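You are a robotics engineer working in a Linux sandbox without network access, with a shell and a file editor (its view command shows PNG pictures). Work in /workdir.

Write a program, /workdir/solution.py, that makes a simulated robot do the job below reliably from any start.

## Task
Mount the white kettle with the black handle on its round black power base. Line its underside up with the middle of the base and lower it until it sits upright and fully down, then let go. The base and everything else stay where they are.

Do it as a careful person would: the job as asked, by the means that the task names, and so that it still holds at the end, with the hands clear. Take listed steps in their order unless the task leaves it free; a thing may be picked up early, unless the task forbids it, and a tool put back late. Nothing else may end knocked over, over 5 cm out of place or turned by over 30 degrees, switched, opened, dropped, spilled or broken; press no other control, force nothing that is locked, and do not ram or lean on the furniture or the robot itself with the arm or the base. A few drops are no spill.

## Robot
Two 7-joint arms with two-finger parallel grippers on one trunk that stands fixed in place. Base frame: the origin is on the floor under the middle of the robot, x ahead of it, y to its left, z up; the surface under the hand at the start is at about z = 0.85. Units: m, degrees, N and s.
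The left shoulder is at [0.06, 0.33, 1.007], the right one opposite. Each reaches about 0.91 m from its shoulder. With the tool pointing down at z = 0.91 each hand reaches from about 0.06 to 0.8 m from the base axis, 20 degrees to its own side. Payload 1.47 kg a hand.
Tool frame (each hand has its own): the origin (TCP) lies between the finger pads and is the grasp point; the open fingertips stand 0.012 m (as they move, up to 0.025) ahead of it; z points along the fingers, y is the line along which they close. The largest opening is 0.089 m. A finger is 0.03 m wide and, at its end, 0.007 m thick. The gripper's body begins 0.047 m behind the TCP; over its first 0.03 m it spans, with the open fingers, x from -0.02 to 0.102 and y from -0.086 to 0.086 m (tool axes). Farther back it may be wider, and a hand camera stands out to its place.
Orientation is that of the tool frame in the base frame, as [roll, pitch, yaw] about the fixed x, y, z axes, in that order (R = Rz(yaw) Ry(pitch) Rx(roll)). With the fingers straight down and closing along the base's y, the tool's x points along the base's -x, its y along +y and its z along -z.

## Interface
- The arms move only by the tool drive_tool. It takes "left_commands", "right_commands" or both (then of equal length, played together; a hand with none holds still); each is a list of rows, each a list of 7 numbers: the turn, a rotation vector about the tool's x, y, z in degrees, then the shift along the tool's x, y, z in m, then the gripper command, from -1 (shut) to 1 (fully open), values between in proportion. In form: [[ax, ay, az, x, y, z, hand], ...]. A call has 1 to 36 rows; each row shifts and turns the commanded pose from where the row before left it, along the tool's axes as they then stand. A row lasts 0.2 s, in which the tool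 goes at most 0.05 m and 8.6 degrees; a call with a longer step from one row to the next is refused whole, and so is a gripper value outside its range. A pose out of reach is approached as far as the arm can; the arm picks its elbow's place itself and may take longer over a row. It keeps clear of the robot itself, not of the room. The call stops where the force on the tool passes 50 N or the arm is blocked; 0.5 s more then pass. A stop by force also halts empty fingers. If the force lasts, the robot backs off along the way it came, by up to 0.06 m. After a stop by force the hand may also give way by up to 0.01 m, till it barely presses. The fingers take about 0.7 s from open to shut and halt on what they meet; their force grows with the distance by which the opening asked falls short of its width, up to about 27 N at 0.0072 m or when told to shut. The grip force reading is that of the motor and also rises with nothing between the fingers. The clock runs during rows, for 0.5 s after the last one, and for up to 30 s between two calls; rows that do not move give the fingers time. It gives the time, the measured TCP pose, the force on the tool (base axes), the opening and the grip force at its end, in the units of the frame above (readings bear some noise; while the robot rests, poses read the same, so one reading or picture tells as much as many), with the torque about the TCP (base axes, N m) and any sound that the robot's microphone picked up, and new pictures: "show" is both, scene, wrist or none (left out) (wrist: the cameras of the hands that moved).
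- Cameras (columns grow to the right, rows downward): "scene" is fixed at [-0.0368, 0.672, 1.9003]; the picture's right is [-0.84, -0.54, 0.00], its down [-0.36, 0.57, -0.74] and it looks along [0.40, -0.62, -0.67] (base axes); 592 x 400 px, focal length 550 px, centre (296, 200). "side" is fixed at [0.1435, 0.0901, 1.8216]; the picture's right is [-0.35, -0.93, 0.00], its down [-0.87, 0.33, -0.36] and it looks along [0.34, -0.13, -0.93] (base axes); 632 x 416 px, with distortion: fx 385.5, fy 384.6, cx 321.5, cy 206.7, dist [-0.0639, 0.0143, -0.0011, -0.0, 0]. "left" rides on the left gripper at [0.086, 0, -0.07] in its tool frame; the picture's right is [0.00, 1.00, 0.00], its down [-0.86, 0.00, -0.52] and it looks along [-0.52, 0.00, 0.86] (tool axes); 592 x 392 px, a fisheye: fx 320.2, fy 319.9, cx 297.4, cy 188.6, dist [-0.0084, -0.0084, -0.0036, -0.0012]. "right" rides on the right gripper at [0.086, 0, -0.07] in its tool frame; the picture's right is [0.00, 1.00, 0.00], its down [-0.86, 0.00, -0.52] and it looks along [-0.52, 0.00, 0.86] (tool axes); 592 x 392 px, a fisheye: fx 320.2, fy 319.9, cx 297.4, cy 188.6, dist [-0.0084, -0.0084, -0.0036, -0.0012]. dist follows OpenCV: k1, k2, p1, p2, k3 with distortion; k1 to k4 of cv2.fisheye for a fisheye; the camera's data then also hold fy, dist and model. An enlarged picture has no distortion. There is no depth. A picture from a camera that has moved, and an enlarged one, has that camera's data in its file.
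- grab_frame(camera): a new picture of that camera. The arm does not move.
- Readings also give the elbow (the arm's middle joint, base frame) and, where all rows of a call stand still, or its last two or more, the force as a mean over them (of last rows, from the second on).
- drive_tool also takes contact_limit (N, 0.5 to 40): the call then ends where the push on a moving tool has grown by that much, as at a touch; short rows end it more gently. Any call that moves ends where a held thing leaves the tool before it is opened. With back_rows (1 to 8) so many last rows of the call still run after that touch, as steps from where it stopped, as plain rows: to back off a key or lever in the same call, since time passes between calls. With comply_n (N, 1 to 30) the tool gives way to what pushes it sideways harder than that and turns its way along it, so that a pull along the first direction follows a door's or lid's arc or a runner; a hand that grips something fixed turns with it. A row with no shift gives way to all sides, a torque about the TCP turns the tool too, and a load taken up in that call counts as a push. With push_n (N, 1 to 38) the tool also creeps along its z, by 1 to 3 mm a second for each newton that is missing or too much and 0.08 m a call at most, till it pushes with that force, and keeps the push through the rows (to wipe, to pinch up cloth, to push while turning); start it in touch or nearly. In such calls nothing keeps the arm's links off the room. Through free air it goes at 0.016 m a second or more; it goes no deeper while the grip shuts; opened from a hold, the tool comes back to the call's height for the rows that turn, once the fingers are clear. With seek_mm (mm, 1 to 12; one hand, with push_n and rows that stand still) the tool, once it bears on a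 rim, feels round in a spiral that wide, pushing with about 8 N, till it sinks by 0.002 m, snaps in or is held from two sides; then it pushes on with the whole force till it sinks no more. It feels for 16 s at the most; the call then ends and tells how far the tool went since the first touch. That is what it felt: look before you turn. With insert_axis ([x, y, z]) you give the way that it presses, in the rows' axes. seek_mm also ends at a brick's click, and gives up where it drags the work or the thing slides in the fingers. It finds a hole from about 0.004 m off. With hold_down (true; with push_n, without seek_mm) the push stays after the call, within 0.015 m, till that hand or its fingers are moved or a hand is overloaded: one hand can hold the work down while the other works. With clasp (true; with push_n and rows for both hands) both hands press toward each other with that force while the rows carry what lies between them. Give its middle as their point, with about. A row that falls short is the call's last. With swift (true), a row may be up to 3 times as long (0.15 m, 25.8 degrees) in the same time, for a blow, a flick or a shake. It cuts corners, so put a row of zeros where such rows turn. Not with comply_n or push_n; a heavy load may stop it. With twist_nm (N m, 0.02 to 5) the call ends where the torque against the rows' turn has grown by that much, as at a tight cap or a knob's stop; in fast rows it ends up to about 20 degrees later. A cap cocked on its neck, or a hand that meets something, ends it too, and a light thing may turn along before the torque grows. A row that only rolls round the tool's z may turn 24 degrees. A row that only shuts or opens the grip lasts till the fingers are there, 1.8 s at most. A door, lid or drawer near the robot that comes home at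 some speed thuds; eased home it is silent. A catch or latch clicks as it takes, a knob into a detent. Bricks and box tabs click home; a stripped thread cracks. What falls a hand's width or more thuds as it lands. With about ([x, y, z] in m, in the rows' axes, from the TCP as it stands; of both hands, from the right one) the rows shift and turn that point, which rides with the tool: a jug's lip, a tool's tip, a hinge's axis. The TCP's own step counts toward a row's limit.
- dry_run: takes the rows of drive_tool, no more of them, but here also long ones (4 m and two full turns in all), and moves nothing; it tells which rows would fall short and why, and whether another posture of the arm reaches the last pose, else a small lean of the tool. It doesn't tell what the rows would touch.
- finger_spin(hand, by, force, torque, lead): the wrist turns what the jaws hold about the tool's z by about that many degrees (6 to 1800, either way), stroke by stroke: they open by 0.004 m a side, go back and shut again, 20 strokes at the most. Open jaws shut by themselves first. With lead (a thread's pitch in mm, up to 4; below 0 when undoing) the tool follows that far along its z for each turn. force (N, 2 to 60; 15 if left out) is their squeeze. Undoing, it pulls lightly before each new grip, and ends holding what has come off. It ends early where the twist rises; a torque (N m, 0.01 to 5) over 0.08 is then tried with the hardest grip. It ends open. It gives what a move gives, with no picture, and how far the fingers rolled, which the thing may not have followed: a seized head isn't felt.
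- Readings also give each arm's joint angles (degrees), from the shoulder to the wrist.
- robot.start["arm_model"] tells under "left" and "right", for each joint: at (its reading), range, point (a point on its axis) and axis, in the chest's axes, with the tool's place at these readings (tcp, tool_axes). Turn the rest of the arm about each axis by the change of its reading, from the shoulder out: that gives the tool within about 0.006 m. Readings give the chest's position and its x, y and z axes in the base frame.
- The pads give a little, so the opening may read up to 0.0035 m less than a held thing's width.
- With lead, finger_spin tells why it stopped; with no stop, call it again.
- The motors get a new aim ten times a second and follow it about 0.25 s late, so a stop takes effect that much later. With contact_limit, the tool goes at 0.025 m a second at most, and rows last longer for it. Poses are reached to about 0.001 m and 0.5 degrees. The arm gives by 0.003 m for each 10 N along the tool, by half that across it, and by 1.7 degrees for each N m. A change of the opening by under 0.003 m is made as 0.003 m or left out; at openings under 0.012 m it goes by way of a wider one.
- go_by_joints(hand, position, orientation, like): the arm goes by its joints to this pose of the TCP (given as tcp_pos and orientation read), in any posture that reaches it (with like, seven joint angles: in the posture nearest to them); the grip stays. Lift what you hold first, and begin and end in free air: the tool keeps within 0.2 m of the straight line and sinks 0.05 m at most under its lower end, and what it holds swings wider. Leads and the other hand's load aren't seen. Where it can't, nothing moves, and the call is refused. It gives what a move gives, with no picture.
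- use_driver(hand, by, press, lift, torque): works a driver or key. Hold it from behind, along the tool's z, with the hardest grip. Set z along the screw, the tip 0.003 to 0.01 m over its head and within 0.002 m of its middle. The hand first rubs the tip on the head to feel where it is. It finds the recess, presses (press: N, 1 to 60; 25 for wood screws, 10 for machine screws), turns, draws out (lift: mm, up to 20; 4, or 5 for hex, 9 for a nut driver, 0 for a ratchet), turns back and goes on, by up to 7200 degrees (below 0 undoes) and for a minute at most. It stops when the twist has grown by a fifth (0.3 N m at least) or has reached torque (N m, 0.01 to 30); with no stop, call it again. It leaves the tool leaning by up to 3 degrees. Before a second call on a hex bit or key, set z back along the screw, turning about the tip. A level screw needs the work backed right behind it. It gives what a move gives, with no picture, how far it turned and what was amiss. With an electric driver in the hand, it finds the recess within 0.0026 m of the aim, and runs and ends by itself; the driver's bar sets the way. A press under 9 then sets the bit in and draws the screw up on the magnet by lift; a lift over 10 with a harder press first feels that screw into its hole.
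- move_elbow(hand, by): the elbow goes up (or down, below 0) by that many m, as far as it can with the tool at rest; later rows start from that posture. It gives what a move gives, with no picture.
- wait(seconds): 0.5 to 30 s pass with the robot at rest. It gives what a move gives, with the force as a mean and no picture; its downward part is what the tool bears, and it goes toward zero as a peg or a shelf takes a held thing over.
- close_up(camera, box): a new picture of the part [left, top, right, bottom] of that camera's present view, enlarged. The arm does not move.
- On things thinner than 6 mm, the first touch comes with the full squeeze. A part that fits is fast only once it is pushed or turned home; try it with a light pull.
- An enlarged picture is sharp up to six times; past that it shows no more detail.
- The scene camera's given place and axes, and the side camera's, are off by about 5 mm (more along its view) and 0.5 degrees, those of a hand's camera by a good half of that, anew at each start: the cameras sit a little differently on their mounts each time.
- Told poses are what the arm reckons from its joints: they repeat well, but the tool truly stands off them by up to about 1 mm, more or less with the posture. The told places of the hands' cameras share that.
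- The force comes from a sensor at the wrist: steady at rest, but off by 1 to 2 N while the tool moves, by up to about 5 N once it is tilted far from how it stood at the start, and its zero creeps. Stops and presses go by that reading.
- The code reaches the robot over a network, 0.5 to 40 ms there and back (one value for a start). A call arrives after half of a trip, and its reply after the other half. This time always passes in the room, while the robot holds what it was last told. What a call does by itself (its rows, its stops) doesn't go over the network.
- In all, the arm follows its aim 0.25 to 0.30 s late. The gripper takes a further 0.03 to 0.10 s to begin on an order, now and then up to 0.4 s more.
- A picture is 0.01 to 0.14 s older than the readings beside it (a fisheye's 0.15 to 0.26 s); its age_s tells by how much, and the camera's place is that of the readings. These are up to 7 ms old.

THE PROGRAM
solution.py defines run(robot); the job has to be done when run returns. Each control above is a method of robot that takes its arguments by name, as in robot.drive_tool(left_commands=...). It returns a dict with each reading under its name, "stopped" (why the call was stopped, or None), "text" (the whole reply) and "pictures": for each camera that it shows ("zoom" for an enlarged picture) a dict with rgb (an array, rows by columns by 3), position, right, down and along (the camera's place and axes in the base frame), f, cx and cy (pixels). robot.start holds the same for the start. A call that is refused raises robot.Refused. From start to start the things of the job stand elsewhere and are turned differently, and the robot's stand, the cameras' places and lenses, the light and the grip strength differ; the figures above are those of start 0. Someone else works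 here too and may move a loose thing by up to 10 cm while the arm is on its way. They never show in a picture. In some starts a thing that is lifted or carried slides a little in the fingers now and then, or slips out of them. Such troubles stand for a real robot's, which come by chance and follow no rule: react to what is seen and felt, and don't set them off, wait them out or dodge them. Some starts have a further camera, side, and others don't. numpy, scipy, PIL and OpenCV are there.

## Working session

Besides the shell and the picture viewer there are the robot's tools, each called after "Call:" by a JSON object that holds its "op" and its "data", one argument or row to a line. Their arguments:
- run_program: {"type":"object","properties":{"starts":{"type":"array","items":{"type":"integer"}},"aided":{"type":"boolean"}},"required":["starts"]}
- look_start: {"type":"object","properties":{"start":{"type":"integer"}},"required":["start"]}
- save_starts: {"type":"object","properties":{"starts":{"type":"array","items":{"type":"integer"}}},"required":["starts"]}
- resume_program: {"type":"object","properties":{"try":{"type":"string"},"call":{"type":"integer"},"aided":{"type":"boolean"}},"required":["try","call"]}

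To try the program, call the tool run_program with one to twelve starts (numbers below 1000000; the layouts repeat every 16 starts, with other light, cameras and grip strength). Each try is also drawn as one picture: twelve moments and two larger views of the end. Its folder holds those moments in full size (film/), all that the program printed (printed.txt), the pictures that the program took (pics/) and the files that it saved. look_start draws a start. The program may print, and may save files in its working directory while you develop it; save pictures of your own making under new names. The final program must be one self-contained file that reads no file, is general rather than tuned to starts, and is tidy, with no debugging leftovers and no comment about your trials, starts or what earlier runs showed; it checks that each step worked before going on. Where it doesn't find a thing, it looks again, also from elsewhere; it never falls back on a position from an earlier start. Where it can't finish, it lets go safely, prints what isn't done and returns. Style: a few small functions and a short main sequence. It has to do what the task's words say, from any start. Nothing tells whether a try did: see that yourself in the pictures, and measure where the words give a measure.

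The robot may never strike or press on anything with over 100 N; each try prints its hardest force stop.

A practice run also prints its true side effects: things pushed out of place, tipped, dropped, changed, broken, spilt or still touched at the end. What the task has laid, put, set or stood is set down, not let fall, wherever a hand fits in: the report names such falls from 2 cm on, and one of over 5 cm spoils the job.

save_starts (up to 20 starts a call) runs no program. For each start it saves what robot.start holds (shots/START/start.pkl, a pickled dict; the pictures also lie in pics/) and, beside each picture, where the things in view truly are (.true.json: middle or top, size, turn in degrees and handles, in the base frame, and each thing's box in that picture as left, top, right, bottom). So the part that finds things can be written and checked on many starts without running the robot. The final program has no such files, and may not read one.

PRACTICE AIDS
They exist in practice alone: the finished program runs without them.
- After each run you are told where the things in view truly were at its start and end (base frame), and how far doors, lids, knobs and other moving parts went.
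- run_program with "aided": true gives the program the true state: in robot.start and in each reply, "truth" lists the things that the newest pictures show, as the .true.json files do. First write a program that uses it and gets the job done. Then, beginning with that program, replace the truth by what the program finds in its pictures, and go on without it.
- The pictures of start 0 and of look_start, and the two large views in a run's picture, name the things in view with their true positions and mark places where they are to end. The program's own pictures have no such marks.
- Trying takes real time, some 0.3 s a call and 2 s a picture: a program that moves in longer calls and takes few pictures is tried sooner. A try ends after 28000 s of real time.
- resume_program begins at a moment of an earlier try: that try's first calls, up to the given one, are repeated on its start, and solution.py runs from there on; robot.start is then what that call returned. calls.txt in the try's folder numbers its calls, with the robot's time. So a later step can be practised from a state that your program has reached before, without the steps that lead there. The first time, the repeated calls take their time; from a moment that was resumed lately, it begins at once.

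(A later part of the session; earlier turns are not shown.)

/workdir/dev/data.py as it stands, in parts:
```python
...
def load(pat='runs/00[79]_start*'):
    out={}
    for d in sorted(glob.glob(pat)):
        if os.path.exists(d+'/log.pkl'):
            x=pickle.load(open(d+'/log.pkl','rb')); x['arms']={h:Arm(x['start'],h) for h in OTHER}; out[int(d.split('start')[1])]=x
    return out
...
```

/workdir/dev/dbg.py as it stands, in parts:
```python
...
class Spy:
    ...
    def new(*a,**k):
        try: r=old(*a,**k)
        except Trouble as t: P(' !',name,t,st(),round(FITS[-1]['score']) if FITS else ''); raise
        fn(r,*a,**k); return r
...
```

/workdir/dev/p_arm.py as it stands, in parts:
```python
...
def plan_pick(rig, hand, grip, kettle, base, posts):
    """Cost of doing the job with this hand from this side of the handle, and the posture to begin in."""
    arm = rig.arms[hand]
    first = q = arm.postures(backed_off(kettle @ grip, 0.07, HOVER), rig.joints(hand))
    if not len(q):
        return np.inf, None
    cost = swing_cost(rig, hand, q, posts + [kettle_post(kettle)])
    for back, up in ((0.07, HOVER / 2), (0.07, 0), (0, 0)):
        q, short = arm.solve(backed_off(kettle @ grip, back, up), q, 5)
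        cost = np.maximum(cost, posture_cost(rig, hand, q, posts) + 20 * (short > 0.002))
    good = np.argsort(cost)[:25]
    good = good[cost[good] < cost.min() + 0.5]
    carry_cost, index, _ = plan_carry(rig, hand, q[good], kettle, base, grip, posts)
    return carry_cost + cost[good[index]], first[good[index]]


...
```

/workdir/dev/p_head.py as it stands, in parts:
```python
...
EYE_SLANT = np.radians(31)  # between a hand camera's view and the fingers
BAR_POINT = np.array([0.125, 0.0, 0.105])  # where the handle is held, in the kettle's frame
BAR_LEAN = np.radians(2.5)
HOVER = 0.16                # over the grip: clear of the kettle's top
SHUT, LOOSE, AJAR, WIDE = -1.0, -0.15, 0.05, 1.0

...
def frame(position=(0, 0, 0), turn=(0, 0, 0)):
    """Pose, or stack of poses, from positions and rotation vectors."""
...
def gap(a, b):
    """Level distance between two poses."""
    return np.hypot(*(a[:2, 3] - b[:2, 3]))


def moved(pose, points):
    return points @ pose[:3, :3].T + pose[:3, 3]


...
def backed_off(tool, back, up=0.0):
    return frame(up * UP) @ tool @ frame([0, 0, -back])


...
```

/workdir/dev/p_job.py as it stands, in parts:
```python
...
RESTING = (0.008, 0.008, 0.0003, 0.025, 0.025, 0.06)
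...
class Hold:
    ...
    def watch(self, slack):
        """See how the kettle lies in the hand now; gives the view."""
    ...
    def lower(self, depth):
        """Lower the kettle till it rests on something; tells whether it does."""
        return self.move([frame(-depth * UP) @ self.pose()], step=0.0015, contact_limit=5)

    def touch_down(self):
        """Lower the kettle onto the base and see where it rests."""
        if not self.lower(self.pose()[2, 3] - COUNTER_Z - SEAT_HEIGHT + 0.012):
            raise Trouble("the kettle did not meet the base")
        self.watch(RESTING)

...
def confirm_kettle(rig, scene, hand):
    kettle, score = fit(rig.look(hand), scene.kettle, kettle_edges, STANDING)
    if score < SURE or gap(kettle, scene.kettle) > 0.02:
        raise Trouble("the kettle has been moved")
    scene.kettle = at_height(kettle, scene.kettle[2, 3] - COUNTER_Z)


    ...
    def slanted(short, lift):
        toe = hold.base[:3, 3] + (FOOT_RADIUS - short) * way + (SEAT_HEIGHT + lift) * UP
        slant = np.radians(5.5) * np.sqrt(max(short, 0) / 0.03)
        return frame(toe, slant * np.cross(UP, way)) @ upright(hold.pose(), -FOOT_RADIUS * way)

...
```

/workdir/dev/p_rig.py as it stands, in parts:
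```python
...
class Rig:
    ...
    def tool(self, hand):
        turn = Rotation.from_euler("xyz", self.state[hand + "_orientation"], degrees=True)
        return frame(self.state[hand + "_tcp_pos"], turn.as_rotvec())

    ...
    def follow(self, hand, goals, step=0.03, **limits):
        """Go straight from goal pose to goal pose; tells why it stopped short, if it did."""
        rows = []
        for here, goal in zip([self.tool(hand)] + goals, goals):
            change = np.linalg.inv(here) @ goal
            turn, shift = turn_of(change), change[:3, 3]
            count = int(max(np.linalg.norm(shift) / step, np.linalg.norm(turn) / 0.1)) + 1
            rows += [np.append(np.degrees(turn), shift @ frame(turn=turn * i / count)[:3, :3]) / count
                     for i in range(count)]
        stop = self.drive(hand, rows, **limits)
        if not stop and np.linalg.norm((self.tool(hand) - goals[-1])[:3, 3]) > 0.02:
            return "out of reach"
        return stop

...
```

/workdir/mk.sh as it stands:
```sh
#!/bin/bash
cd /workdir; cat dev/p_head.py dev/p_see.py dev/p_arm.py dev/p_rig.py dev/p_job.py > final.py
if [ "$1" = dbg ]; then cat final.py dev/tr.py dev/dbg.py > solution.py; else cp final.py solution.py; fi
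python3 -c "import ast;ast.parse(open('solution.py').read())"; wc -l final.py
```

```bash
cd /workdir && cat dev/p_job.py; cat dev/lg.py; cat dev/dbg.py; cat res.sh
```

```text
# ---------------------------------------------------------------- finding things

SURE = 25  # support that tells a thing from a chance likeness
STANDING = (0.01, 0.01, 0.004, 0.03, 0.03, 0.06)
RESTING = (0.008, 0.008, 0.0003, 0.025, 0.025, 0.06)
HANGING = (0.008, 0.008, 0.012, 0.05, 0.05, 0.08)
LYING = (0.012, 0.012, 0.0003, 0.015, 0.015, 0.3)
# Rounds of lookouts for the left camera, first from the front and then from the side; the right one mirrors them.
LOOKOUTS = [[(0.14, 0.2, 1.33), (0.34, 0.5, 1.35)], [(0.2, 0.28, 1.35), (0.29, 0.45, 1.36)]]
# Jug, bowl and pot: radius and height of the brim, then of the room that each takes up.
NEIGHBOURS = [(0.06, 0.145, 0.08, 0.145), (0.075, 0.068, 0.075, 0.068), (0.118, 0.19, 0.15, 0.23)]


def middle_of(kettle):
    return kettle[:3, 3] + 0.11 * UP


def at_height(pose, height):
    return frame((COUNTER_Z + height - pose[2, 3]) * UP) @ pose


def go_to_lookout(rig, hand, eye, target):
    """Rise over everything that stands on the counter, then swing the camera to the eye."""
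    if rig.tool(hand)[2, 3] < 1.2:
        rig.follow(hand, [at_height(rig.tool(hand), 0.37)])
    q = rig.arms[hand].postures(viewing_pose(np.multiply(eye, [1, OUTWARD[hand], 1]), target), rig.joints(hand))
    costs = swing_cost(rig, hand, q, [(0.6, 0, 0.42, 1.1)]) if len(q) else []
    if not any(rig.swing(hand, q[i]) for i in np.argsort(costs)[:3]):
        raise Trouble(f"the {hand} hand did not reach its lookout")


def find_kettle(rig, views, present):
    rings = [(*ring, height) for height in (0, SEAT_HEIGHT) for ring in find_rings(views, 0.062, BODY_TOP + height, 2)]
    for _, x, y, height in sorted(rings, reverse=True):
        guess = frame([x, y, COUNTER_Z + height])
        zooms = [rig.zoom(hand, view, middle_of(guess), 0.2) for hand, view in present.items()]
        kettle, score = max(fit_any_yaw(zooms, guess, STANDING), key=lambda found: found[1])
        if score > 2 * SURE:
            return at_height(kettle, height)
    raise Trouble("the kettle was not found")


def fit_base(rig, hand, view, guess, kettle):
    """The base's pose, its support and the cord scores of its dish."""
    zoom = rig.zoom(hand, view, guess[:3, 3], 0.16)
    zoom.screens = np.vstack([zoom.screens, kettle_balls(kettle)])
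    base, score = fit(zoom, guess, base_edges, LYING)
    return frame(base[:3, 3]), score, cord_scores(zoom, base @ frame(turn=-yaw_of(base) * UP))


class Scene:
    """Where the kettle, the base and their tall neighbours were last seen."""

    def __init__(self):
        self.kettle, self.posts = None, []
        self.bases = {}   # as each hand's camera has it, since every camera errs in its own way
        self.cord = None  # the side of the dish on which the base's cord lies, if it lies there

    def survey(self, rig, eyes):
        views = []
        for eye in eyes:
            for hand in OTHER:
                go_to_lookout(rig, hand, eye, (0.53, 0, 0.88))
            present = {hand: rig.look(hand) for hand in OTHER}
            views += present.values()
        self.kettle = find_kettle(rig, views, present)
        hidden = any(gap(self.kettle, base) < 0.1 for base in self.bases.values())
        if not self.find_base(rig, views, present) and not hidden:
            raise Trouble("the base was not found")
        self.posts = [(x, y, room, COUNTER_Z + top) for radius, height, room, top in NEIGHBOURS
                      for score, x, y in find_rings(views, radius, height, 1) if score > 0.3]

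    def find_base(self, rig, views, present):
        """Search the counter for the base; tells whether it is in sight."""
        for _, x, y in find_rings(views, 0.089, 0.023, 4):
            guess = frame([x, y, COUNTER_Z])
            if gap(guess, self.kettle) < 0.04:
                continue
            fits = {hand: fit_base(rig, hand, view, guess, self.kettle) for hand, view in present.items()}
            fits = {hand: found for hand, found in fits.items() if found[1] > SURE}
            if fits:
                self.bases = {hand: (fits.get(hand) or fits[OTHER[hand]])[0] for hand in OTHER}
                cords = np.prod([found[2] for found in fits.values()], 0) ** (1 / len(fits))
                self.cord = on_axis(1, BEARINGS[cords.argmax()], 0) if cords.max() > 0.28 else None
                return True
        return False

    def follow_base(self, rig, hand, view):
        """Look at the base again, unless the kettle hides it."""
        old, screens = self.bases[hand], np.vstack([view.screens, kettle_balls(self.kettle)])
        if screened(moved(old, circle(0.09, 0.023)), view.eye, screens).mean() > 0.25:
            return
        base, score, _ = fit_base(rig, hand, view, old, self.kettle)
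        if score > SURE:
            self.bases = {name: pose + base - old for name, pose in self.bases.items()}
        elif not self.find_base(rig, [view], {hand: view}):
            raise Trouble("the base is not where it was")

    def inspect(self, rig, eye):
        """Look at the mounted kettle from both sides; tells what is still wrong, if anything."""
        seen = {}
        for hand in OTHER:
            go_to_lookout(rig, hand, eye, middle_of(self.kettle))
        for hand in OTHER:
            zoom = rig.zoom(hand, rig.look(hand), middle_of(self.kettle), 0.19)
            seen[hand], score = fit(zoom, at_height(self.kettle, SEAT_HEIGHT + 0.001), kettle_edges, RESTING)
            if score < SURE:
                raise Trouble("the kettle is not where it was set down")
        self.kettle = nudged(seen["left"], deviation(seen["right"], seen["left"]) / 2)
        if gap(self.kettle, sum(self.bases.values()) / 2) > 0.012:
            return "the kettle is not in the middle of the base"
        if tilt_of(self.kettle) > 1.4:
            self.cord = -unit(self.kettle[:3, 2] * [1, 1, 0])
            return "the kettle does not sit level"
        return None


# ---------------------------------------------------------------- the job

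class Hold:
    """One hand at the kettle's handle, and the other one's camera on the kettle."""

    def __init__(self, rig, scene, hand, grip):
        self.rig, self.scene, self.hand, self.watcher, self.grip = rig, scene, hand, OTHER[hand], grip
        self.rise = 0.0  # how much too high the watcher sees the kettle
        self.way_back = []

    @property
    def base(self):
        return self.scene.bases[self.watcher]

    def pose(self):
        return self.rig.tool(self.hand) @ np.linalg.inv(self.grip)

    def gripping(self):
        return self.rig.jaws[self.hand] == SHUT and 0.017 < self.rig.state[self.hand + "_gripper_width"] < 0.034

    def move(self, kettle_poses, step=0.005, **limits):
        return self.rig.follow(self.hand, [pose @ self.grip for pose in kettle_poses], step, **limits)

    def watch(self, slack):
        """See how the kettle lies in the hand now; gives the view."""
        guess = self.pose()
        if slack is RESTING:
            guess = at_height(guess, SEAT_HEIGHT + FOOT_RADIUS * np.sin(np.radians(max(0, tilt_of(guess) - 0.7))))
        view = self.rig.look_at(self.watcher, middle_of(guess))
        if not self.gripping():
            raise Trouble("the handle is not between the fingers")
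        zoom = self.rig.zoom(self.watcher, view, middle_of(guess), 0.19)
        for widening in (1, 2.5):
            kettle, score = fit(zoom, guess, kettle_edges, np.multiply(slack, widening))
            if score > SURE:
                self.scene.kettle, self.grip = kettle, np.linalg.inv(kettle) @ self.rig.tool(self.hand)
                return view
        raise Trouble("the kettle is not seen in the hand")

    def close(self):
        """Grip the handle's upright."""
        standing = self.scene.kettle
        self.rig.set_jaws(self.hand, SHUT)
        self.watch(STANDING)
        self.rise = self.pose()[2, 3] - standing[2, 3]

    def lower(self, depth):
        """Lower the kettle till it rests on something; tells whether it does."""
        return self.move([frame(-depth * UP) @ self.pose()], step=0.0015, contact_limit=5)

    def touch_down(self):
        """Lower the kettle onto the base and see where it rests."""
        if not self.lower(self.pose()[2, 3] - COUNTER_Z - SEAT_HEIGHT + 0.012):
            raise Trouble("the kettle did not meet the base")
        self.watch(RESTING)

    def release(self):
        """Set the kettle down if it still hangs, open the fingers and draw them out of the handle."""
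        if self.gripping():
            if self.way_back:
                self.move(self.way_back, contact_limit=8)
            self.lower(0.07)
        clear = backed_off(self.rig.tool(self.hand), 0.07)
        for opening in (LOOSE, LOOSE, AJAR, AJAR):
            self.rig.set_jaws(self.hand, opening)
            if not self.rig.follow(self.hand, [clear], 0.005, contact_limit=8):
                return
        raise Trouble("the fingers are caught in the handle")


def choose_grip(rig, scene, tried):
    """The hand, grip and first posture with the most room all the way; grips that were tried count for less."""
    plans = []
    for choice in itertools.product(OTHER, (-1, 1), (30, 38, 45)):
        hand, side, dip = choice
        grip = handle_grip(side, np.radians(dip))
        cost, posture = plan_pick(rig, hand, grip, scene.kettle, scene.bases[hand], scene.posts)
        plans.append((cost + 0.01 * dip + 0.3 * tried.count(choice), choice, grip, posture))
    cost, choice, grip, posture = min(plans, key=lambda plan: plan[0])
    if cost > 10:
        raise Trouble("no hand gets to the handle")
    tried.append(choice)
    return choice[0], grip, posture


def approach(rig, scene, hand, grip, posture):
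    """Come down beside the handle and put one of the open fingers through its loop."""
    if not rig.swing(hand, posture):
        raise Trouble("the hand did not get over the handle")
    rig.set_jaws(hand, AJAR)
    for back in (0.07, 0):
        confirm_kettle(rig, scene, hand)
        before = rig.tool(hand)
        if rig.follow(hand, [backed_off(scene.kettle @ grip, back)], 0.005, contact_limit=5):
            rig.follow(hand, [before], 0.01)
            raise Trouble("the hand met something on its way to the handle")
    return Hold(rig, scene, hand, grip)


def confirm_kettle(rig, scene, hand):
    kettle, score = fit(rig.look(hand), scene.kettle, kettle_edges, STANDING)
    if score < SURE or gap(kettle, scene.kettle) > 0.02:
        raise Trouble("the kettle has been moved")
    scene.kettle = at_height(kettle, scene.kettle[2, 3] - COUNTER_Z)


def carry(hold):
    """Lift the kettle and take it over the base in short legs, making up for any slide in the fingers."""
    rig, scene, hand = hold.rig, hold.scene, hold.hand
    hold.move([at_height(hold.pose(), CARRY_HEIGHT + hold.rise)], step=0.008)
    for _ in range(12):
        scene.follow_base(rig, hold.watcher, hold.watch(HANGING))
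        cost, _, route = plan_carry(rig, hand, rig.joints(hand)[None], scene.kettle, hold.base, hold.grip, scene.posts)
        route = frame(hold.rise * UP) @ route
        away = np.array([np.linalg.norm(deviation(pose, route[0]) * [1, 1, 0, 0, 0, 0.15]) for pose in route])
        if away[-1] < 0.03:
            hold.way_back = []
            return
        if cost > 10:
            break
        hold.way_back.insert(0, route[0])
        hold.move(route[np.maximum.accumulate(away) < 0.12], contact_limit=5)
    raise Trouble("the way to the base is blocked")


def upright(kettle, place):
    return frame(place, yaw_of(kettle) * UP)


def line_up(hold):
    """Lower the kettle into the middle of the base; where it lands aside, raise it a little and correct."""
    for _ in range(5):
        raised = max(hold.pose()[2, 3], COUNTER_Z + SEAT_HEIGHT + 0.013)
        hold.move([at_height(hold.pose(), raised - COUNTER_Z)])
        hold.move([upright(hold.pose(), [*hold.base[:2, 3], raised])], contact_limit=5)
        hold.touch_down()
        if gap(hold.pose(), hold.base) < 0.003 and tilt_of(hold.pose()) < 2.5:
            return


def slide_in(hold, way):
    """Bring the foot in at a slant, so that its edge pushes a cord that lies in the dish out of the way."""
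    def slanted(short, lift):
        toe = hold.base[:3, 3] + (FOOT_RADIUS - short) * way + (SEAT_HEIGHT + lift) * UP
        slant = np.radians(5.5) * np.sqrt(max(short, 0) / 0.03)
        return frame(toe, slant * np.cross(UP, way)) @ upright(hold.pose(), -FOOT_RADIUS * way)

    hold.move([slanted(0.035, 0.015)], contact_limit=5)
    hold.touch_down()
    for short in (0.024, 0.016, 0.01, 0.006, 0.003, 0.001, -0.001, -0.002, -0.002):
        hold.move([slanted(short, 0.0005)], step=0.002, contact_limit=12)
        hold.watch(RESTING)


def mount(rig, scene, tried):
    hold = approach(rig, scene, *choose_grip(rig, scene, tried))
    try:
        hold.close()
        carry(hold)
        if scene.cord is None:
            line_up(hold)
        else:
            slide_in(hold, scene.cord)
    finally:
        hold.release()


def run(robot):
    rig, scene, tried, lost = Rig(robot), Scene(), [], True
    for attempt in range(6):
        eyes = LOOKOUTS[attempt % 2] if lost else eyes
        try:
            if lost:
                scene.survey(rig, eyes)
            mount(rig, scene, tried)
            fault, lost = scene.inspect(rig, eyes[-1]), False
        except Trouble as trouble:
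            fault, lost = trouble, True
        if not fault:
            print("The kettle sits on its base.")
            return
        print(f"Attempt {attempt + 1}: {fault}.")
    print("Not done: the kettle does not sit upright and fully down on its base.")
import pickle,sys,numpy as np
sys.path.append('.')
exec(open('dev/p_head.py').read())
np.set_printoptions(suppress=True,linewidth=220,precision=1)
L=pickle.load(open(f'runs/{sys.argv[1]}/log.pkl','rb')); hand=sys.argv[2]; a,b=map(int,sys.argv[3:5])
for i,l in enumerate(L):
    if not a<=i<b or hand+'_tcp_pos' not in l or l['name'] in('close_up',): continue
    if l['name']=='drive_tool' and hand+'_commands' not in l['args']: continue
    if l['name']=='wait': continue
    T=frame(l[hand+'_tcp_pos'],Rotation.from_euler('xyz',l[hand+'_orientation'],degrees=True).as_rotvec())
    G=np.linalg.inv(l['K'])@T
    print(i,l['name'][:5],[n for n in l['by'] if n not in('drive','follow','run','new','f','move','mount')][-1:],round(l['time'],1),'tcp',(T[:3,3]*1000).round(1),'F',np.array(l[hand+'_force']),'T',np.array(l[hand+'_wrist_torque'])*10,'w',round(l[hand+'_gripper_width']*1000,1),
      ('| inK %s y %s'%((G[:3,3]*1000).round(),(G[:3,1]*57.3).round())) if l['fresh'] else '',(l['stopped'] or '')[:int(sys.argv[5]) if len(sys.argv)>5 else 30])


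# ---- debug wrapper
import pickle,sys,traceback
LOG=[]
np.set_printoptions(suppress=True,linewidth=200,precision=1)
class Spy:
    def __init__(s,robot): s.r=robot; s.start=robot.start; s.Refused=robot.Refused; s.truth=robot.start.get('truth',[]); s.K=s.B=None; s.last=robot.start
    def __getattr__(s,n):
        def f(**k):
            r=getattr(s.r,n)(**k)
            if r.get('truth'):
                K=true_kettle(r['truth']) if any(t['name']=='kettle' for t in r['truth']) else None; B=true_base(r['truth'])
                s.K=K if K is not None else s.K; s.B=B if B is not None else s.B
            if 'time' in r and 'left_force' in r: s.last=r
            LOG.append(dict(name=n,args=k,K=s.K,B=s.B,fresh=bool(r.get('truth')),by=[f.name for f in traceback.extract_stack()[-6:-1]],**{a:b for a,b in r.items() if a not in ('pictures','truth')}))
            if r.get('stopped'):
                h='left' if 'left_commands' in k or k.get('hand')=='left' else 'right'
                if not (k.get('contact_limit') and abs(np.array(k[h+'_commands'])[0,3:6]).max()<.0016): P('   stop',n,str(r['stopped'])[:60],r[h+'_force'])
            return r
        return f
def P(*a): print(*a)
FITS=[]
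_fit=fit
def fit(view,guess,outline,slack):
    pose,sc=_fit(view,guess,outline,slack); T=SPY.K if outline is kettle_edges else SPY.B
    FITS.append(dict(pic=view.picture,screens=view.screens,guess=guess,pose=pose,score=sc,truth=T,kettle=outline is kettle_edges,slack=slack,by=sys._getframe(1).f_code.co_name))
    return pose,sc
def st(T=None):
    K,B=SPY.K,SPY.B
    return '' if K is None else f'K-B {((K-B)[:3,3]*1000).round().astype(int)} tilt {tilt_of(K):.1f} yaw {np.degrees(yaw_of(K)):.0f}'
def er(p,T):
    if T is None: return ''
    d=deviation(p,T); return f'e{(d[:3]*1000).round().astype(int)} {np.degrees(np.hypot(*d[3:5])):.1f} {np.degrees(d[5]):.0f}'
def after(obj,name,fn):
    g=obj if isinstance(obj,dict) else None; old=g[name] if g else getattr(obj,name)
    def new(*a,**k):
        try: r=old(*a,**k)
        except Trouble as t: P(' !',name,t,st(),round(FITS[-1]['score']) if FITS else ''); raise
        fn(r,*a,**k); return r
    if g: g[name]=new
    else: setattr(obj,name,new)
after(Scene,'survey',lambda r,s,*a: P('survey',er(s.kettle,SPY.K),[round(gap(b,SPY.B)*1000) for b in s.bases.values()] if SPY.B is not None else '',len(s.posts),'cord',None if s.cord is None else round(np.degrees(np.arctan2(s.cord[1],s.cord[0])))))
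after(Scene,'inspect',lambda r,s,*a: P('inspect',r,f'{tilt_of(s.kettle):.1f}',[round(f['score']) for f in FITS[-2:]],[round(gap(f['pose'],s.bases[h])*1000) for f,h in zip(FITS[-2:],OTHER)],st()))
after(globals(),'approach',lambda r,rig,s,*a: P('approach',r.hand,'side',np.sign(r.grip[1,2]),'dip',round(np.degrees(-np.arcsin(r.grip[2,2]))),'cost',round(min(COSTS[-12:]),2),er(s.kettle,SPY.K),round(FITS[-1]['score'])))
COSTS=[]; after(globals(),'plan_pick',lambda r,*a: COSTS.append(r[0]))
CC=[]; after(globals(),'plan_carry',lambda r,rig,h,q,*a: sys._getframe(2).f_code.co_name=='carry' and CC.append(f'{r[0]:.1f}/{np.degrees(yaw_of(r[2][-1])):.0f}'))
after(globals(),'carry',lambda r,h: (P('carry',*CC),CC.clear()))
def w(r,h,slack,*a):
    f=FITS[-1]; s=h.rig.state; slid=np.linalg.norm(deviation(f['pose'],f['guess'])[:3])
    by=sys._getframe(2).f_code.co_name; short=sys._getframe(2).f_locals.get('short',0) if by=='slide_in' else 0
    if VERBOSE or (slack is RESTING and short in(0,-.002)) or slid>(.008 if slack is HANGING else .012) or f['score']<40: P('  ',{STANDING:'st',RESTING:'re',HANGING:'ha'}[slack],round(f['score']),er(f['pose'],SPY.K),st(),'F',np.round(s[h.hand+'_force']).astype(int),round(s[h.hand+'_gripper_width']*1000),f'est {gap(f["pose"],h.base)*1000:.0f}')
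after(Hold,'watch',w)
VERBOSE=False
_run=run
def run(robot):
    global SPY
    SPY=Spy(robot)
    try: _run(SPY)
    finally: P('time',SPY.last['time']); pickle.dump(FITS,open('fits.pkl','wb')); pickle.dump(LOG,open('log.pkl','wb'))
#!/bin/bash
n=$(ls runs | tail -n 1 | cut -d_ -f1); for d in runs/${n}_*; do echo "## $d"; cat $d/printed.txt; done
```

```bash
cd /workdir && cat runs/025_start15/printed.txt; python3 dev/lg.py 025_start15 right 10 40 150
```

```text
survey e[-5  5  0] 0.4 -0 [6, 14] 3 cord None
   stop drive_tool stopped in row 15 (right hand): the force on the tool change [0.9, -0.8, -0.1]
 ! approach the hand met something on its way to the handle K-B [-429   46    0] tilt 0.0 yaw 0 78
Attempt 1: the hand met something on its way to the handle.
survey e[-6  4  0] 0.4 -0 [7, 14] 3 cord None
   stop drive_tool stopped in row 14 (left hand): the force on the tool changed [0.5, 1.5, 0.5]
 ! approach the hand met something on its way to the handle K-B [-429   45    0] tilt 0.0 yaw 0 60
Attempt 2: the hand met something on its way to the handle.
survey e[ 2 -8  0] 0.7 -0 [7, 14] 3 cord None
approach right side 1.0 dip 38 cost 0.58 e[-4  1  0] 0.4 0 78
carry 0.4/-75 0.3/-78 0.3/-85 0.1/-89 0.0/-84 0.1/-84
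   re 125 e[-8  2  0] 0.2 0 K-B [-1  2 16] tilt 0.4 yaw -84 F [ 0  0 -7] 23 est 2
inspect None 0.6 [128, 90] [3, 2] K-B [-1  3 16] tilt 0.0 yaw -84
The kettle sits on its base.
time 235.8
18 go_by ['swing'] 36.8 tcp [ 535.    32.7 1169.8] F [ 0.1 -0.3  0.2] T [0.3 0.1 0.4] w 88.8 | inK [119. -51. 320.] y [57.  0.  2.] 
19 drive ['set_jaws'] 38.9 tcp [ 534.8   32.6 1168.9] F [ 0.  -0.3 -0.1] T [ 0.5 -0.1  0.2] w 46.7 | inK [118. -51. 319.] y [57. -0.  2.] 
22 drive ['approach'] 47.5 tcp [ 533.4   28.9 1010. ] F [0.3 0.  0. ] T [0.  0.4 0.5] w 46.7 | inK [117. -55. 160.] y [57.  0.  3.] 
25 drive ['approach'] 52.8 tcp [535.7  76.  965.1] F [ 0.9 -0.8 -0.1] T [0.5 0.4 0.9] w 46.7 | inK [121. -10. 115.] y [57.  0.  2.] stopped in row 15 (right hand): the force on the tool changed by as much as was asked; the commanded pose now lies on the row's line, as far along as 
26 drive ['approach'] 54.8 tcp [ 533.4   28.2 1010.2] F [ 0.3 -0.5  0. ] T [0.5 0.4 0.4] w 46.7 | inK [118. -57. 160.] y [57.  0.  3.] 
27 go_by ['swing'] 56.8 tcp [ 533.3   28.2 1010.4] F [ 0.2 -0.1 -0.1] T [0.1 0.1 0.4] w 46.7 | inK [118. -57. 160.] y [57.  0.  3.] 
28 drive ['go_to_lookout'] 58.9 tcp [ 532.6   28.  1220.6] F [ 0.  -0.1 -0.2] T [0.3 0.  0.2] w 46.7 | inK [118. -58. 371.] y [57.  0.  3.] 
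29 go_by ['swing'] 64.0 tcp [ 280.5 -210.8 1316.6] F [ 0.1 -0.3 -0.1] T [0.5 0.  0.2] w 46.7 | inK [-135. -296.  467.] y [-37.  44.  -0.] 
34 go_by ['swing'] 67.7 tcp [ 280.8 -211.  1316.6] F [ 0.  -0.2 -0.2] T [ 0.4 -0.2  0. ] w 46.7 | inK [-134. -297.  467.] y [-37.  44.  -0.] 
35 go_by ['swing'] 69.2 tcp [ 340.6 -355.  1334.5] F [ 0.3 -0.4 -0.6] T [0.7 0.3 0.4] w 46.7 | inK [ -74. -441.  485.] y [-51.  27.  -0.] 
```

```bash
cd /workdir && cat runs/025_start28/printed.txt; python3 dev/lg.py 025_start28 left 10 24 150;  cat runs/025_start30/printed.txt; python3 dev/lg.py 025_start30 left 10 24 150
```

```text
survey e[-1 -3  0] 0.1 -0 [9, 10] 3 cord -10
   stop drive_tool stopped in row 25 (left hand): the force on the tool changed [-2.2, -0.9, 0.8]
 ! approach the hand met something on its way to the handle K-B [-457   38    0] tilt 0.0 yaw -83 86
Attempt 1: the hand met something on its way to the handle.
survey e[-1 -3  0] 0.3 0 [9, 10] 3 cord -10
approach right side 1.0 dip 30 cost 0.88 e[1 0 0] 0.1 -0 72
carry 1.1/-115 0.8/-94 0.5/-92 0.1/-127 0.0/-129 0.0/-129
   re 85 e[-4 -3  0] 1.1 -0 K-B [-36   6  22] tilt 3.5 yaw -131 F [ 0  0 -7] 23 est 30
   re 108 e[ 1 -7 -6] 0.2 -0 K-B [-11   8  22] tilt 0.3 yaw -119 F [-4  2 -9] 24 est 2
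   re 108 e[ 1 -7 -6] 0.3 -0 K-B [-9  7 22] tilt 0.2 yaw -119 F [ -4   3 -10] 24 est 2
inspect None 0.6 [112, 114] [4, 9] K-B [-4  5 17] tilt 0.0 yaw -119
The kettle sits on its base.
time 200.9
18 go_by ['swing'] 37.8 tcp [ 273.    15.8 1170.6] F [-0.1 -0.3  0. ] T [0.2 0.3 0.2] w 88.8 | inK [125. -58. 321.] y [57. -0.  3.] 
19 drive ['set_jaws'] 40.0 tcp [ 273.3   16.1 1170.7] F [ 0.1 -0.4  0.1] T [0.3 0.3 0.4] w 45.9 | inK [125. -57. 321.] y [57. -0.  3.] 
22 drive ['approach'] 47.1 tcp [ 274.2   16.5 1059.3] F [-2.2 -0.9  0.8] T [0.7 0.  1. ] w 46.5 | inK [ 31. -83. 209.] y [57. -0.  2.] stopped in row 25 (left hand): the force on the tool changed by as much as was asked; the commanded pose now lies on the row's line, as far along as t
23 drive ['approach'] 50.1 tcp [ 273.8   16.8 1169.6] F [-0.4 -0.5  0.1] T [ 0.4 -0.2  0.6] w 46.5 | inK [ 31. -84. 320.] y [57. -0.  3.] 
survey e[-4  1  0] 0.4 0 [3, 9] 3 cord -20
   stop drive_tool stopped in row 23 (left hand): the force on the tool changed [-0.3, 0.1, 0.2]
 ! approach the hand met something on its way to the handle K-B [-512   54    0] tilt 0.0 yaw -14 82
Attempt 1: the hand met something on its way to the handle.
survey e[-4  0  0] 0.2 -0 [3, 9] 3 cord -20
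approach left side -1.0 dip 30 cost 0.93 e[4 1 0] 0.3 -0 80
   ha 71 e[-4  5 -5] 0.8 0 K-B [-255   70   40] tilt 0.3 yaw 53 F [ 0  0 -9] 23 est 260
carry 0.3/125 0.2/118 0.1/122 0.1/122 0.1/120 0.0/120 0.0/120
   re 86 e[-5  2  0] 0.2 1 K-B [-28  11  22] tilt 4.4 yaw 119 F [-1  0 -5] 23 est 29
   re 92 e[-5  1  0] 0.4 0 K-B [-2  1 16] tilt 0.0 yaw 117 F [-8  8 -4] 24 est 1
   re 93 e[-5  1  0] 0.4 1 K-B [-2  3 16] tilt 0.0 yaw 116 F [-8  8 -4] 24 est 1
inspect None 0.5 [111, 111] [8, 2] K-B [-5  5 17] tilt 0.0 yaw 117
The kettle sits on its base.
time 209.1
18 go_by ['swing'] 38.1 tcp [ 430.    30.6 1169.3] F [-0.5  0.   0.5] T [ 0.6 -0.7  0.5] w 88.8 | inK [118.  55. 319.] y [-57.  -0.  -2.] 
19 drive ['set_jaws'] 40.2 tcp [ 430.    30.6 1169.3] F [-0.2 -0.1  0.4] T [ 0.6 -0.4  0.2] w 47.1 | inK [118.  55. 319.] y [-57.  -0.  -2.] 
22 drive ['approach'] 46.7 tcp [ 434.8   28.8 1068.2] F [-0.3  0.1  0.2] T [-0.1 -0.5  0.5] w 46.7 | inK [ 91.  -0. 218.] y [-57.   4.  -3.] stopped in row 23 (left hand): the force on the tool changed by as much as was asked; the commanded pose now lies on the row's line, as far along as t
23 drive ['approach'] 49.5 tcp [ 429.7   31.1 1168.9] F [-0.3 -0.1  0.1] T [ 0.2 -0.5  0.3] w 46.7 | inK [ 85.   1. 319.] y [-57.   4.  -2.] 
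```

```bash
cd /workdir && cat > dev/ap.py <<'E'
import pickle,sys,glob,numpy as np
exec(open('dev/p_head.py').read())
np.set_printoptions(suppress=True,linewidth=220,precision=1)
for d in sorted(glob.glob('runs/*/log.pkl')):
    if int(d[5:8])<int(sys.argv[1]): continue
    L=pickle.load(open(d,'rb'))
    for i,l in enumerate(L):
        if l['name']=='drive_tool' and 'approach' in l['by'] and l['args'].get('contact_limit') and l['K'] is not None:
            hand='left' if 'left_commands' in l['args'] else 'right'
            T=frame(l[hand+'_tcp_pos'],Rotation.from_euler('xyz',l[hand+'_orientation'],degrees=True).as_rotvec())
            G=np.linalg.inv(l['K'])@T
            if G[2,3]>.14: continue
            top=moved(np.linalg.inv(G),np.array([[.065,0,.18],[.1,0,.1825]]))*1000
            print(d[5:-8],hand,'dip',round(np.degrees(-np.arcsin(G[2,2]))),(G[:3,3]*1000).round(),'top in tool',top[1].round(),'STOP' if l['stopped'] else '',np.array(l[hand+'_force']))
E
python3 dev/ap.py 17
```

```text
018_start27 left dip 30 [125. -64. 138.] top in tool [ 71. -23.  33.]  [-2.9  2.  -0.5]
018_start28 left dip 30 [126. -60. 137.] top in tool [ 70. -24.  29.]  [ 0.4 -0.2  0.6]
022_start20 right dip 38 [126.   6. 111.] top in tool [ 61.  23. -40.]  [-0.5  0.1 -0.1]
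022_start27 left dip 38 [122.   7. 111.] top in tool [ 62.  18. -39.]  [-1.6 -0.4 -1.2]
022_start28 left dip 38 [127.  -6. 109.] top in tool [ 62. -25. -41.]  [-0.2 -0.7  0.1]
022_start28 left dip 45 [127.  -5. 110.] top in tool [ 55. -24. -48.]  [ 0.  -0.5  0.3]
022_start30 left dip 45 [127.   5. 111.] top in tool [ 55.  24. -48.]  [-0.7 -0.5  0.2]
022_start5 left dip 37 [122.   5. 109.] top in tool [ 62.  20. -42.]  [-0.9 -0.8  0.5]
022_start9 right dip 37 [127.   5. 111.] top in tool [ 61.  23. -40.]  [-1.1  0.5 -1.3]
025_start0 right dip 30 [128.  12. 109.] top in tool [ 71.  25. -27.]  [ 0.5  0.8 -0.6]
025_start10 right dip 45 [122.   8. 110.] top in tool [ 57.  19. -47.]  [-0.3  0.4  0.1]
025_start15 right dip 44 [121. -10. 115.] top in tool [ 55. -18. -41.] STOP [ 0.9 -0.8 -0.1]
025_start15 left dip 44 [124.   4. 112.] top in tool [ 55.  20. -47.] STOP [0.5 1.5 0.5]
025_start15 right dip 38 [121.  -7. 111.] top in tool [ 62. -17. -39.]  [ 1.4 -1.8  0.5]
025_start2 left dip 45 [126.  -9. 111.] top in tool [ 58. -22. -46.]  [-0.1  0.3  0.2]
025_start25 left dip 45 [126.  -5. 110.] top in tool [ 55. -23. -48.]  [1.7 2.3 2.8]
025_start28 right dip 30 [126.  -5. 108.] top in tool [ 68. -22. -33.]  [-0.4  0.3 -0.7]
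025_start30 left dip 30 [128.   9. 109.] top in tool [ 69.  24. -30.]  [-0.4 -0.6  0.2]
025_start8 left dip 45 [125.   6. 111.] top in tool [ 55.  22. -47.]  [-0.5  0.6 -0.2]
```

```bash
cd /workdir && python3 - <<'E'
import pickle
L=pickle.load(open('runs/025_start15/log.pkl','rb'))
for i,l in enumerate(L):
    if l.get('stopped') and 'approach' in l['by']: print(i,l['text'][:900]); print()
E
ls runs/025_start15/pics | head -40; ls runs/025_start15/film
```

```text
25 time: 52.8
left_tcp_pos: [0.3787, 0.3986, 1.3282]
left_orientation: [-179.8, 27.7, 110.8]
left_force: [-0.1, 0.4, 0.2]
left_wrist_torque: [-0.03, -0.01, -0.01]
left_gripper_width: 0.0888
left_grasp_force: 0.0
left_joint angles: [55.6, -29.5, -50.2, 72.1, 2.5, 114.5, 118.6]
left_elbow: [0.028, 0.448, 1.279]
right_tcp_pos: [0.5357, 0.076, 0.9651]
right_orientation: [176.5, -45.4, 92.7]
right_force: [0.9, -0.8, -0.1]
right_wrist_torque: [0.05, 0.04, 0.09]
right_gripper_width: 0.0467
right_grasp_force: 0.1
right_joint angles: [23.4, 16.7, 8.9, 107.9, 56.3, 42.2, -98.9]
right_elbow: [0.1799, -0.269, 1.2729]
right joints allow a turn about the tool's z of: [270.0, -80.0]
chest position: [-0.0001, 0.0001, 1.0071]
chest axes: [[1.0, 0.0, 0.0], [0.0, 1.0, 0.0], [0.0, 0.0, 1.0]]
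stopped in row 15 (right hand): the force on the tool changed by as much as was asked; the commanded pose now lies on th

51 time: 101.3
left_tcp_pos: [0.5386, 0.0898, 0.962]
left_orientation: [-175.6, -45.6, -93.7]
left_force: [0.5, 1.5, 0.5]
left_wrist_torque: [-0.08, 0.04, -0.06]
left_gripper_width: 0.0467
left_grasp_force: 0.0
left_joint angles: [5.8, 6.8, 6.4, 119.4, 55.8, 55.8, -113.7]
left_elbow: [0.1449, 0.315, 1.292]
right_tcp_pos: [0.3405, -0.3551, 1.3347]
right_orientation: [-179.8, 25.8, -118.0]
right_force: [0.0, -0.3, 0.0]
right_wrist_torque: [0.03, -0.01, 0.01]
right_gripper_width: 0.0467
right_grasp_force: 0.2
right_joint angles: [3.0, -24.5, -18.3, 80.4, 19.3, 115.1, 113.3]
right_elbow: [-0.015, -0.3508, 1.294]
left joints allow a turn about the tool's z of: [60.0, -290.0]
chest position: [-0.0001, 0.0001, 1.0071]
chest axes: [[1.0, 0.0, 0.0], [0.0, 1.0, 0.0], [0.0, 0.0, 1.0]]
stopped in row 14 (left hand): the force on the tool changed by as much as was asked; the commanded pose now lies on t

000_left.json
000_left.png
000_right.json
000_right.png
000_scene.json
000_scene.png
000_side.json
000_side.png
007_left.json
007_left.png
009_right.json
009_right.png
015_left.json
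015_left.png
017_right.json
017_right.png
018_zoom.json
018_zoom.png
019_zoom.json
019_zoom.png
020_zoom.json
020_zoom.png
021_zoom.json
021_zoom.png
027_right.json
027_right.png
031_right.json
031_right.png
041_left.json
041_left.png
043_right.json
043_right.png
048_left.json
048_left.png
050_right.json
050_right.png
051_zoom.json
051_zoom.png
052_zoom.json
052_zoom.png
00_0s.png
01_14s.png
02_37s.png
03_53s.png
04_69s.png
05_96s.png
06_114s.png
07_128s.png
08_163s.png
09_183s.png
10_224s.png
11_236s.png
```

```bash
cd /workdir && python3 - <<'E'
import pickle
L=pickle.load(open('runs/025_start15/log.pkl','rb'))
for i,l in enumerate(L):
    if l.get('stopped') and 'approach' in l['by']: print(i,l['text'][850:]); print()
from PIL import Image
a=[Image.open(f'runs/025_start15/{p}').convert('RGB') for p in('film/03_53s.png','film/05_96s.png','pics/031_right.png')]
print([x.size for x in a])
W=sum(x.size[0] for x in a[:2]);im=Image.new('RGB',(W,a[0].size[1]+a[2].size[1]))
im.paste(a[0],(0,0));im.paste(a[1],(a[0].size[0],0));im.paste(a[2],(0,a[0].size[1]));im.save('v/a.png')
E
```

```text
25 ch as was asked; the commanded pose now lies on the row's line, as far along as the tool got

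51 uch as was asked; the commanded pose now lies on the row's line, as far along as the tool got

[(640, 400), (640, 400), (592, 392)]
```

View /workdir/v/a.png

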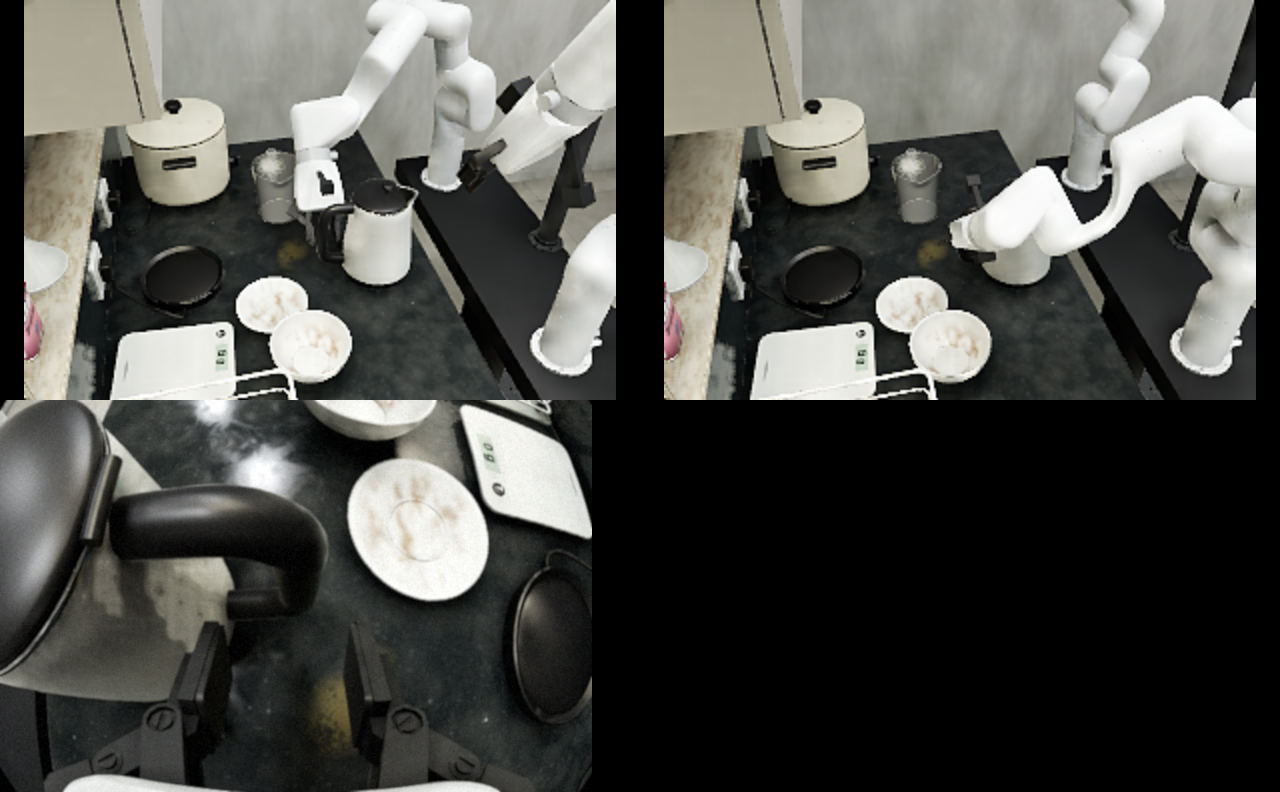

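```bash
cd /workdir && python3 dev/lg.py 025_start28 right 84 160 20 | cut -c1-200 | tail -n 42
```

```text
86 drive ['slide_in'] 144.9 tcp [ 695.9  -64.2 1008.9] F [-0.9  0.  -9.2] T [-6.6  4.8  0.7] w 23.1 | inK [124.  -6. 109.] y [57.  3.  3.] 
87 drive ['lower'] 149.4 tcp [695.7 -64.8 985. ] F [-1.  -0.5 -6. ] T [-4.   3.2  1. ] w 23.1 | inK [124.  -6. 109.] y [57.  3.  3.] stopped in row 20 (r
92 drive ['slide_in'] 153.6 tcp [706.4 -68.2 986.8] F [-2.1  0.1 -5.4] T [-4.   1.3  1.6] w 23.1 | inK [123.  -6. 109.] y [57.  3.  3.] 
97 drive ['slide_in'] 156.9 tcp [710.6 -66.7 986.5] F [-3.2 -0.5 -5.8] T [-4.4  3.   2. ] w 23.1 | inK [124.  -6. 109.] y [57.  3.  3.] 
102 drive ['slide_in'] 160.1 tcp [714.  -67.8 984.6] F [-3.3  0.1 -6.6] T [-5.3  3.4  1.9] w 23.1 | inK [124.  -6. 108.] y [57.  2.  3.] 
107 drive ['slide_in'] 163.5 tcp [717.4 -68.4 983.2] F [-2.3 -1.  -7.8] T [-5.5  3.6  1.8] w 23.1 | inK [123.  -6. 109.] y [57. -0.  3.] 
112 drive ['slide_in'] 167.8 tcp [721.7 -71.4 981.4] F [-2.2  0.  -8.5] T [-6.7  4.4  1.8] w 23.1 | inK [123.  -6. 109.] y [57. -3.  3.] 
117 drive ['slide_in'] 171.4 tcp [727.6 -74.2 980.5] F [-2.5  0.3 -8.7] T [-7.7  4.9  1.3] w 23.1 | inK [123.  -6. 108.] y [57. -7.  2.] 
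122 drive ['slide_in'] 174.8 tcp [732.2 -75.6 980.2] F [-3.1  1.  -9.3] T [-6.9  6.2  3.3] w 23.7 | inK [122.  -6. 108.] y [57. -8.  2.] 
127 drive ['slide_in'] 178.0 tcp [735.2 -76.8 980.4] F [-3.8  2.1 -9. ] T [-4.7  6.2  5.6] w 23.7 | inK [123.  -6. 109.] y [57. -8.  2.] 
132 drive ['slide_in'] 181.2 tcp [736.7 -78.1 979.6] F [-3.9  2.9 -9.4] T [-5.2  6.9  5.8] w 23.7 | inK [123.  -6. 108.] y [57. -8.  2.] 
137 drive ['lower'] 185.9 tcp [737.1 -80.4 973.4] F [-2.1  2.  -6.9] T [-2.5  2.2  3.6] w 23.7 | inK [123.  -6. 108.] y [57. -8.  2.] stopped in row 9 (ri
138 drive ['set_jaws'] 187.8 tcp [738.7 -83.6 976.8] F [-2.6 -1.7  0.8] T [ 0.9 -1.2  1.6] w 37.5 | inK [128.  -6. 109.] y [57. -9.  1.] 
139 drive ['release'] 192.2 tcp [684.3 -40.1 996.5] F [-0.7  0.3 -0.6] T [-0.5 -1.1  0.4] w 38.1 | inK [116. -76. 127.] y [57. -9.  1.] 
140 go_by ['swing'] 193.0 tcp [684.3 -40.2 996.5] F [-0.7  0.2 -0.7] T [-0.6 -1.2  0.4] w 38.1 | inK [116. -75. 127.] y [57. -9.  1.] 
141 drive ['go_to_lookout'] 195.2 tcp [ 683.9  -40.3 1219. ] F [-0.7 -0.1 -1.1] T [-0.6 -1.4  0.9] w 38.1 | inK [116. -81. 350.] y [57. -9.  1.] 
142 go_by ['swing'] 198.4 tcp [ 372.4 -375.  1361.3] F [ 0.4  0.8 -0.6] T [-0.5  0.  -0.3] w 38.1 | inK [ 560. -185.  494.] y [-18. -54.   0.] 
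```

```bash
cd /workdir && python3 - <<'E'
import re
def sub(f,a,b):
    s=open(f).read(); assert s.count(a)==1,(f,a,s.count(a)); open(f,'w').write(s.replace(a,b))
sub('dev/p_head.py','BAR_POINT = np.array([0.125, 0.0, 0.105])','BAR_POINT = np.array([0.127, 0.0, 0.113])')
J='dev/p_job.py'
sub(J,'''    def move(self, kettle_poses''','''    def load(self):
        return -self.rig.state[self.hand + "_force"][2]

    def move(self, kettle_poses''')
sub(J,'''    hold.move([slanted(0.035, 0.015)], contact_limit=5)
    hold.touch_down()
''','''    hold.move([slanted(0.035, 0.015)], contact_limit=5)
    weight = hold.load()
    hold.touch_down()
''')
sub(J,'''contact_limit=12)
        hold.watch(RESTING)''','''contact_limit=12)
        if hold.load() > weight - 2:
            hold.lower(0.01)
        hold.watch(RESTING)''')
sub(J,'''    for back in (0.07, 0):
        confirm_kettle(rig, scene, hand)
        before = rig.tool(hand)
        if rig.follow(hand, [backed_off(scene.kettle @ grip, back)], 0.005, contact_limit=5):
            rig.follow(hand, [before], 0.01)
''','''    for back, up in WAY_IN:
        confirm_kettle(rig, scene, hand)
        before, goal = rig.tool(hand), backed_off(scene.kettle @ grip, back, up)
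        if rig.follow(hand, [goal], 0.005, contact_limit=5) and distance(rig.tool(hand), goal) > 0.006:
            rig.follow(hand, [before], 0.01)
''')
sub(J,'''    plans = []
    for choice in''','''    plans, failed = [], [choice for choice, kettle in tried if gap(kettle, scene.kettle) < 0.02]
    for choice in''')
sub(J,'0.3 * tried.count(choice)','0.3 * failed.count(choice)')
sub(J,'tried.append(choice)','tried.append((choice, scene.kettle))')
sub('dev/p_head.py','''HOVER = 0.16                # over the grip: clear of the kettle's top
''','''HOVER = (0.07, 0.16)        # back from the grip and over it: clear of the kettle's top
WAY_IN = [(0.07, 0.08), (0.07, 0.0), (0.0, 0.0)]
''')
sub('dev/p_head.py','''def moved(pose''','''def distance(a, b):
    return np.linalg.norm((a - b)[:3, 3])


def moved(pose''')
sub('dev/p_arm.py','backed_off(kettle @ grip, 0.07, HOVER)','backed_off(kettle @ grip, *HOVER)')
sub('dev/p_arm.py','in ((0.07, HOVER / 2), (0.07, 0), (0, 0)):','in WAY_IN:')
sub('dev/p_rig.py','np.linalg.norm((self.tool(hand) - goals[-1])[:3, 3]) > 0.02','distance(self.tool(hand), goals[-1]) > 0.02')
E
./mk.sh dbg
```

```text
851 final.py
```

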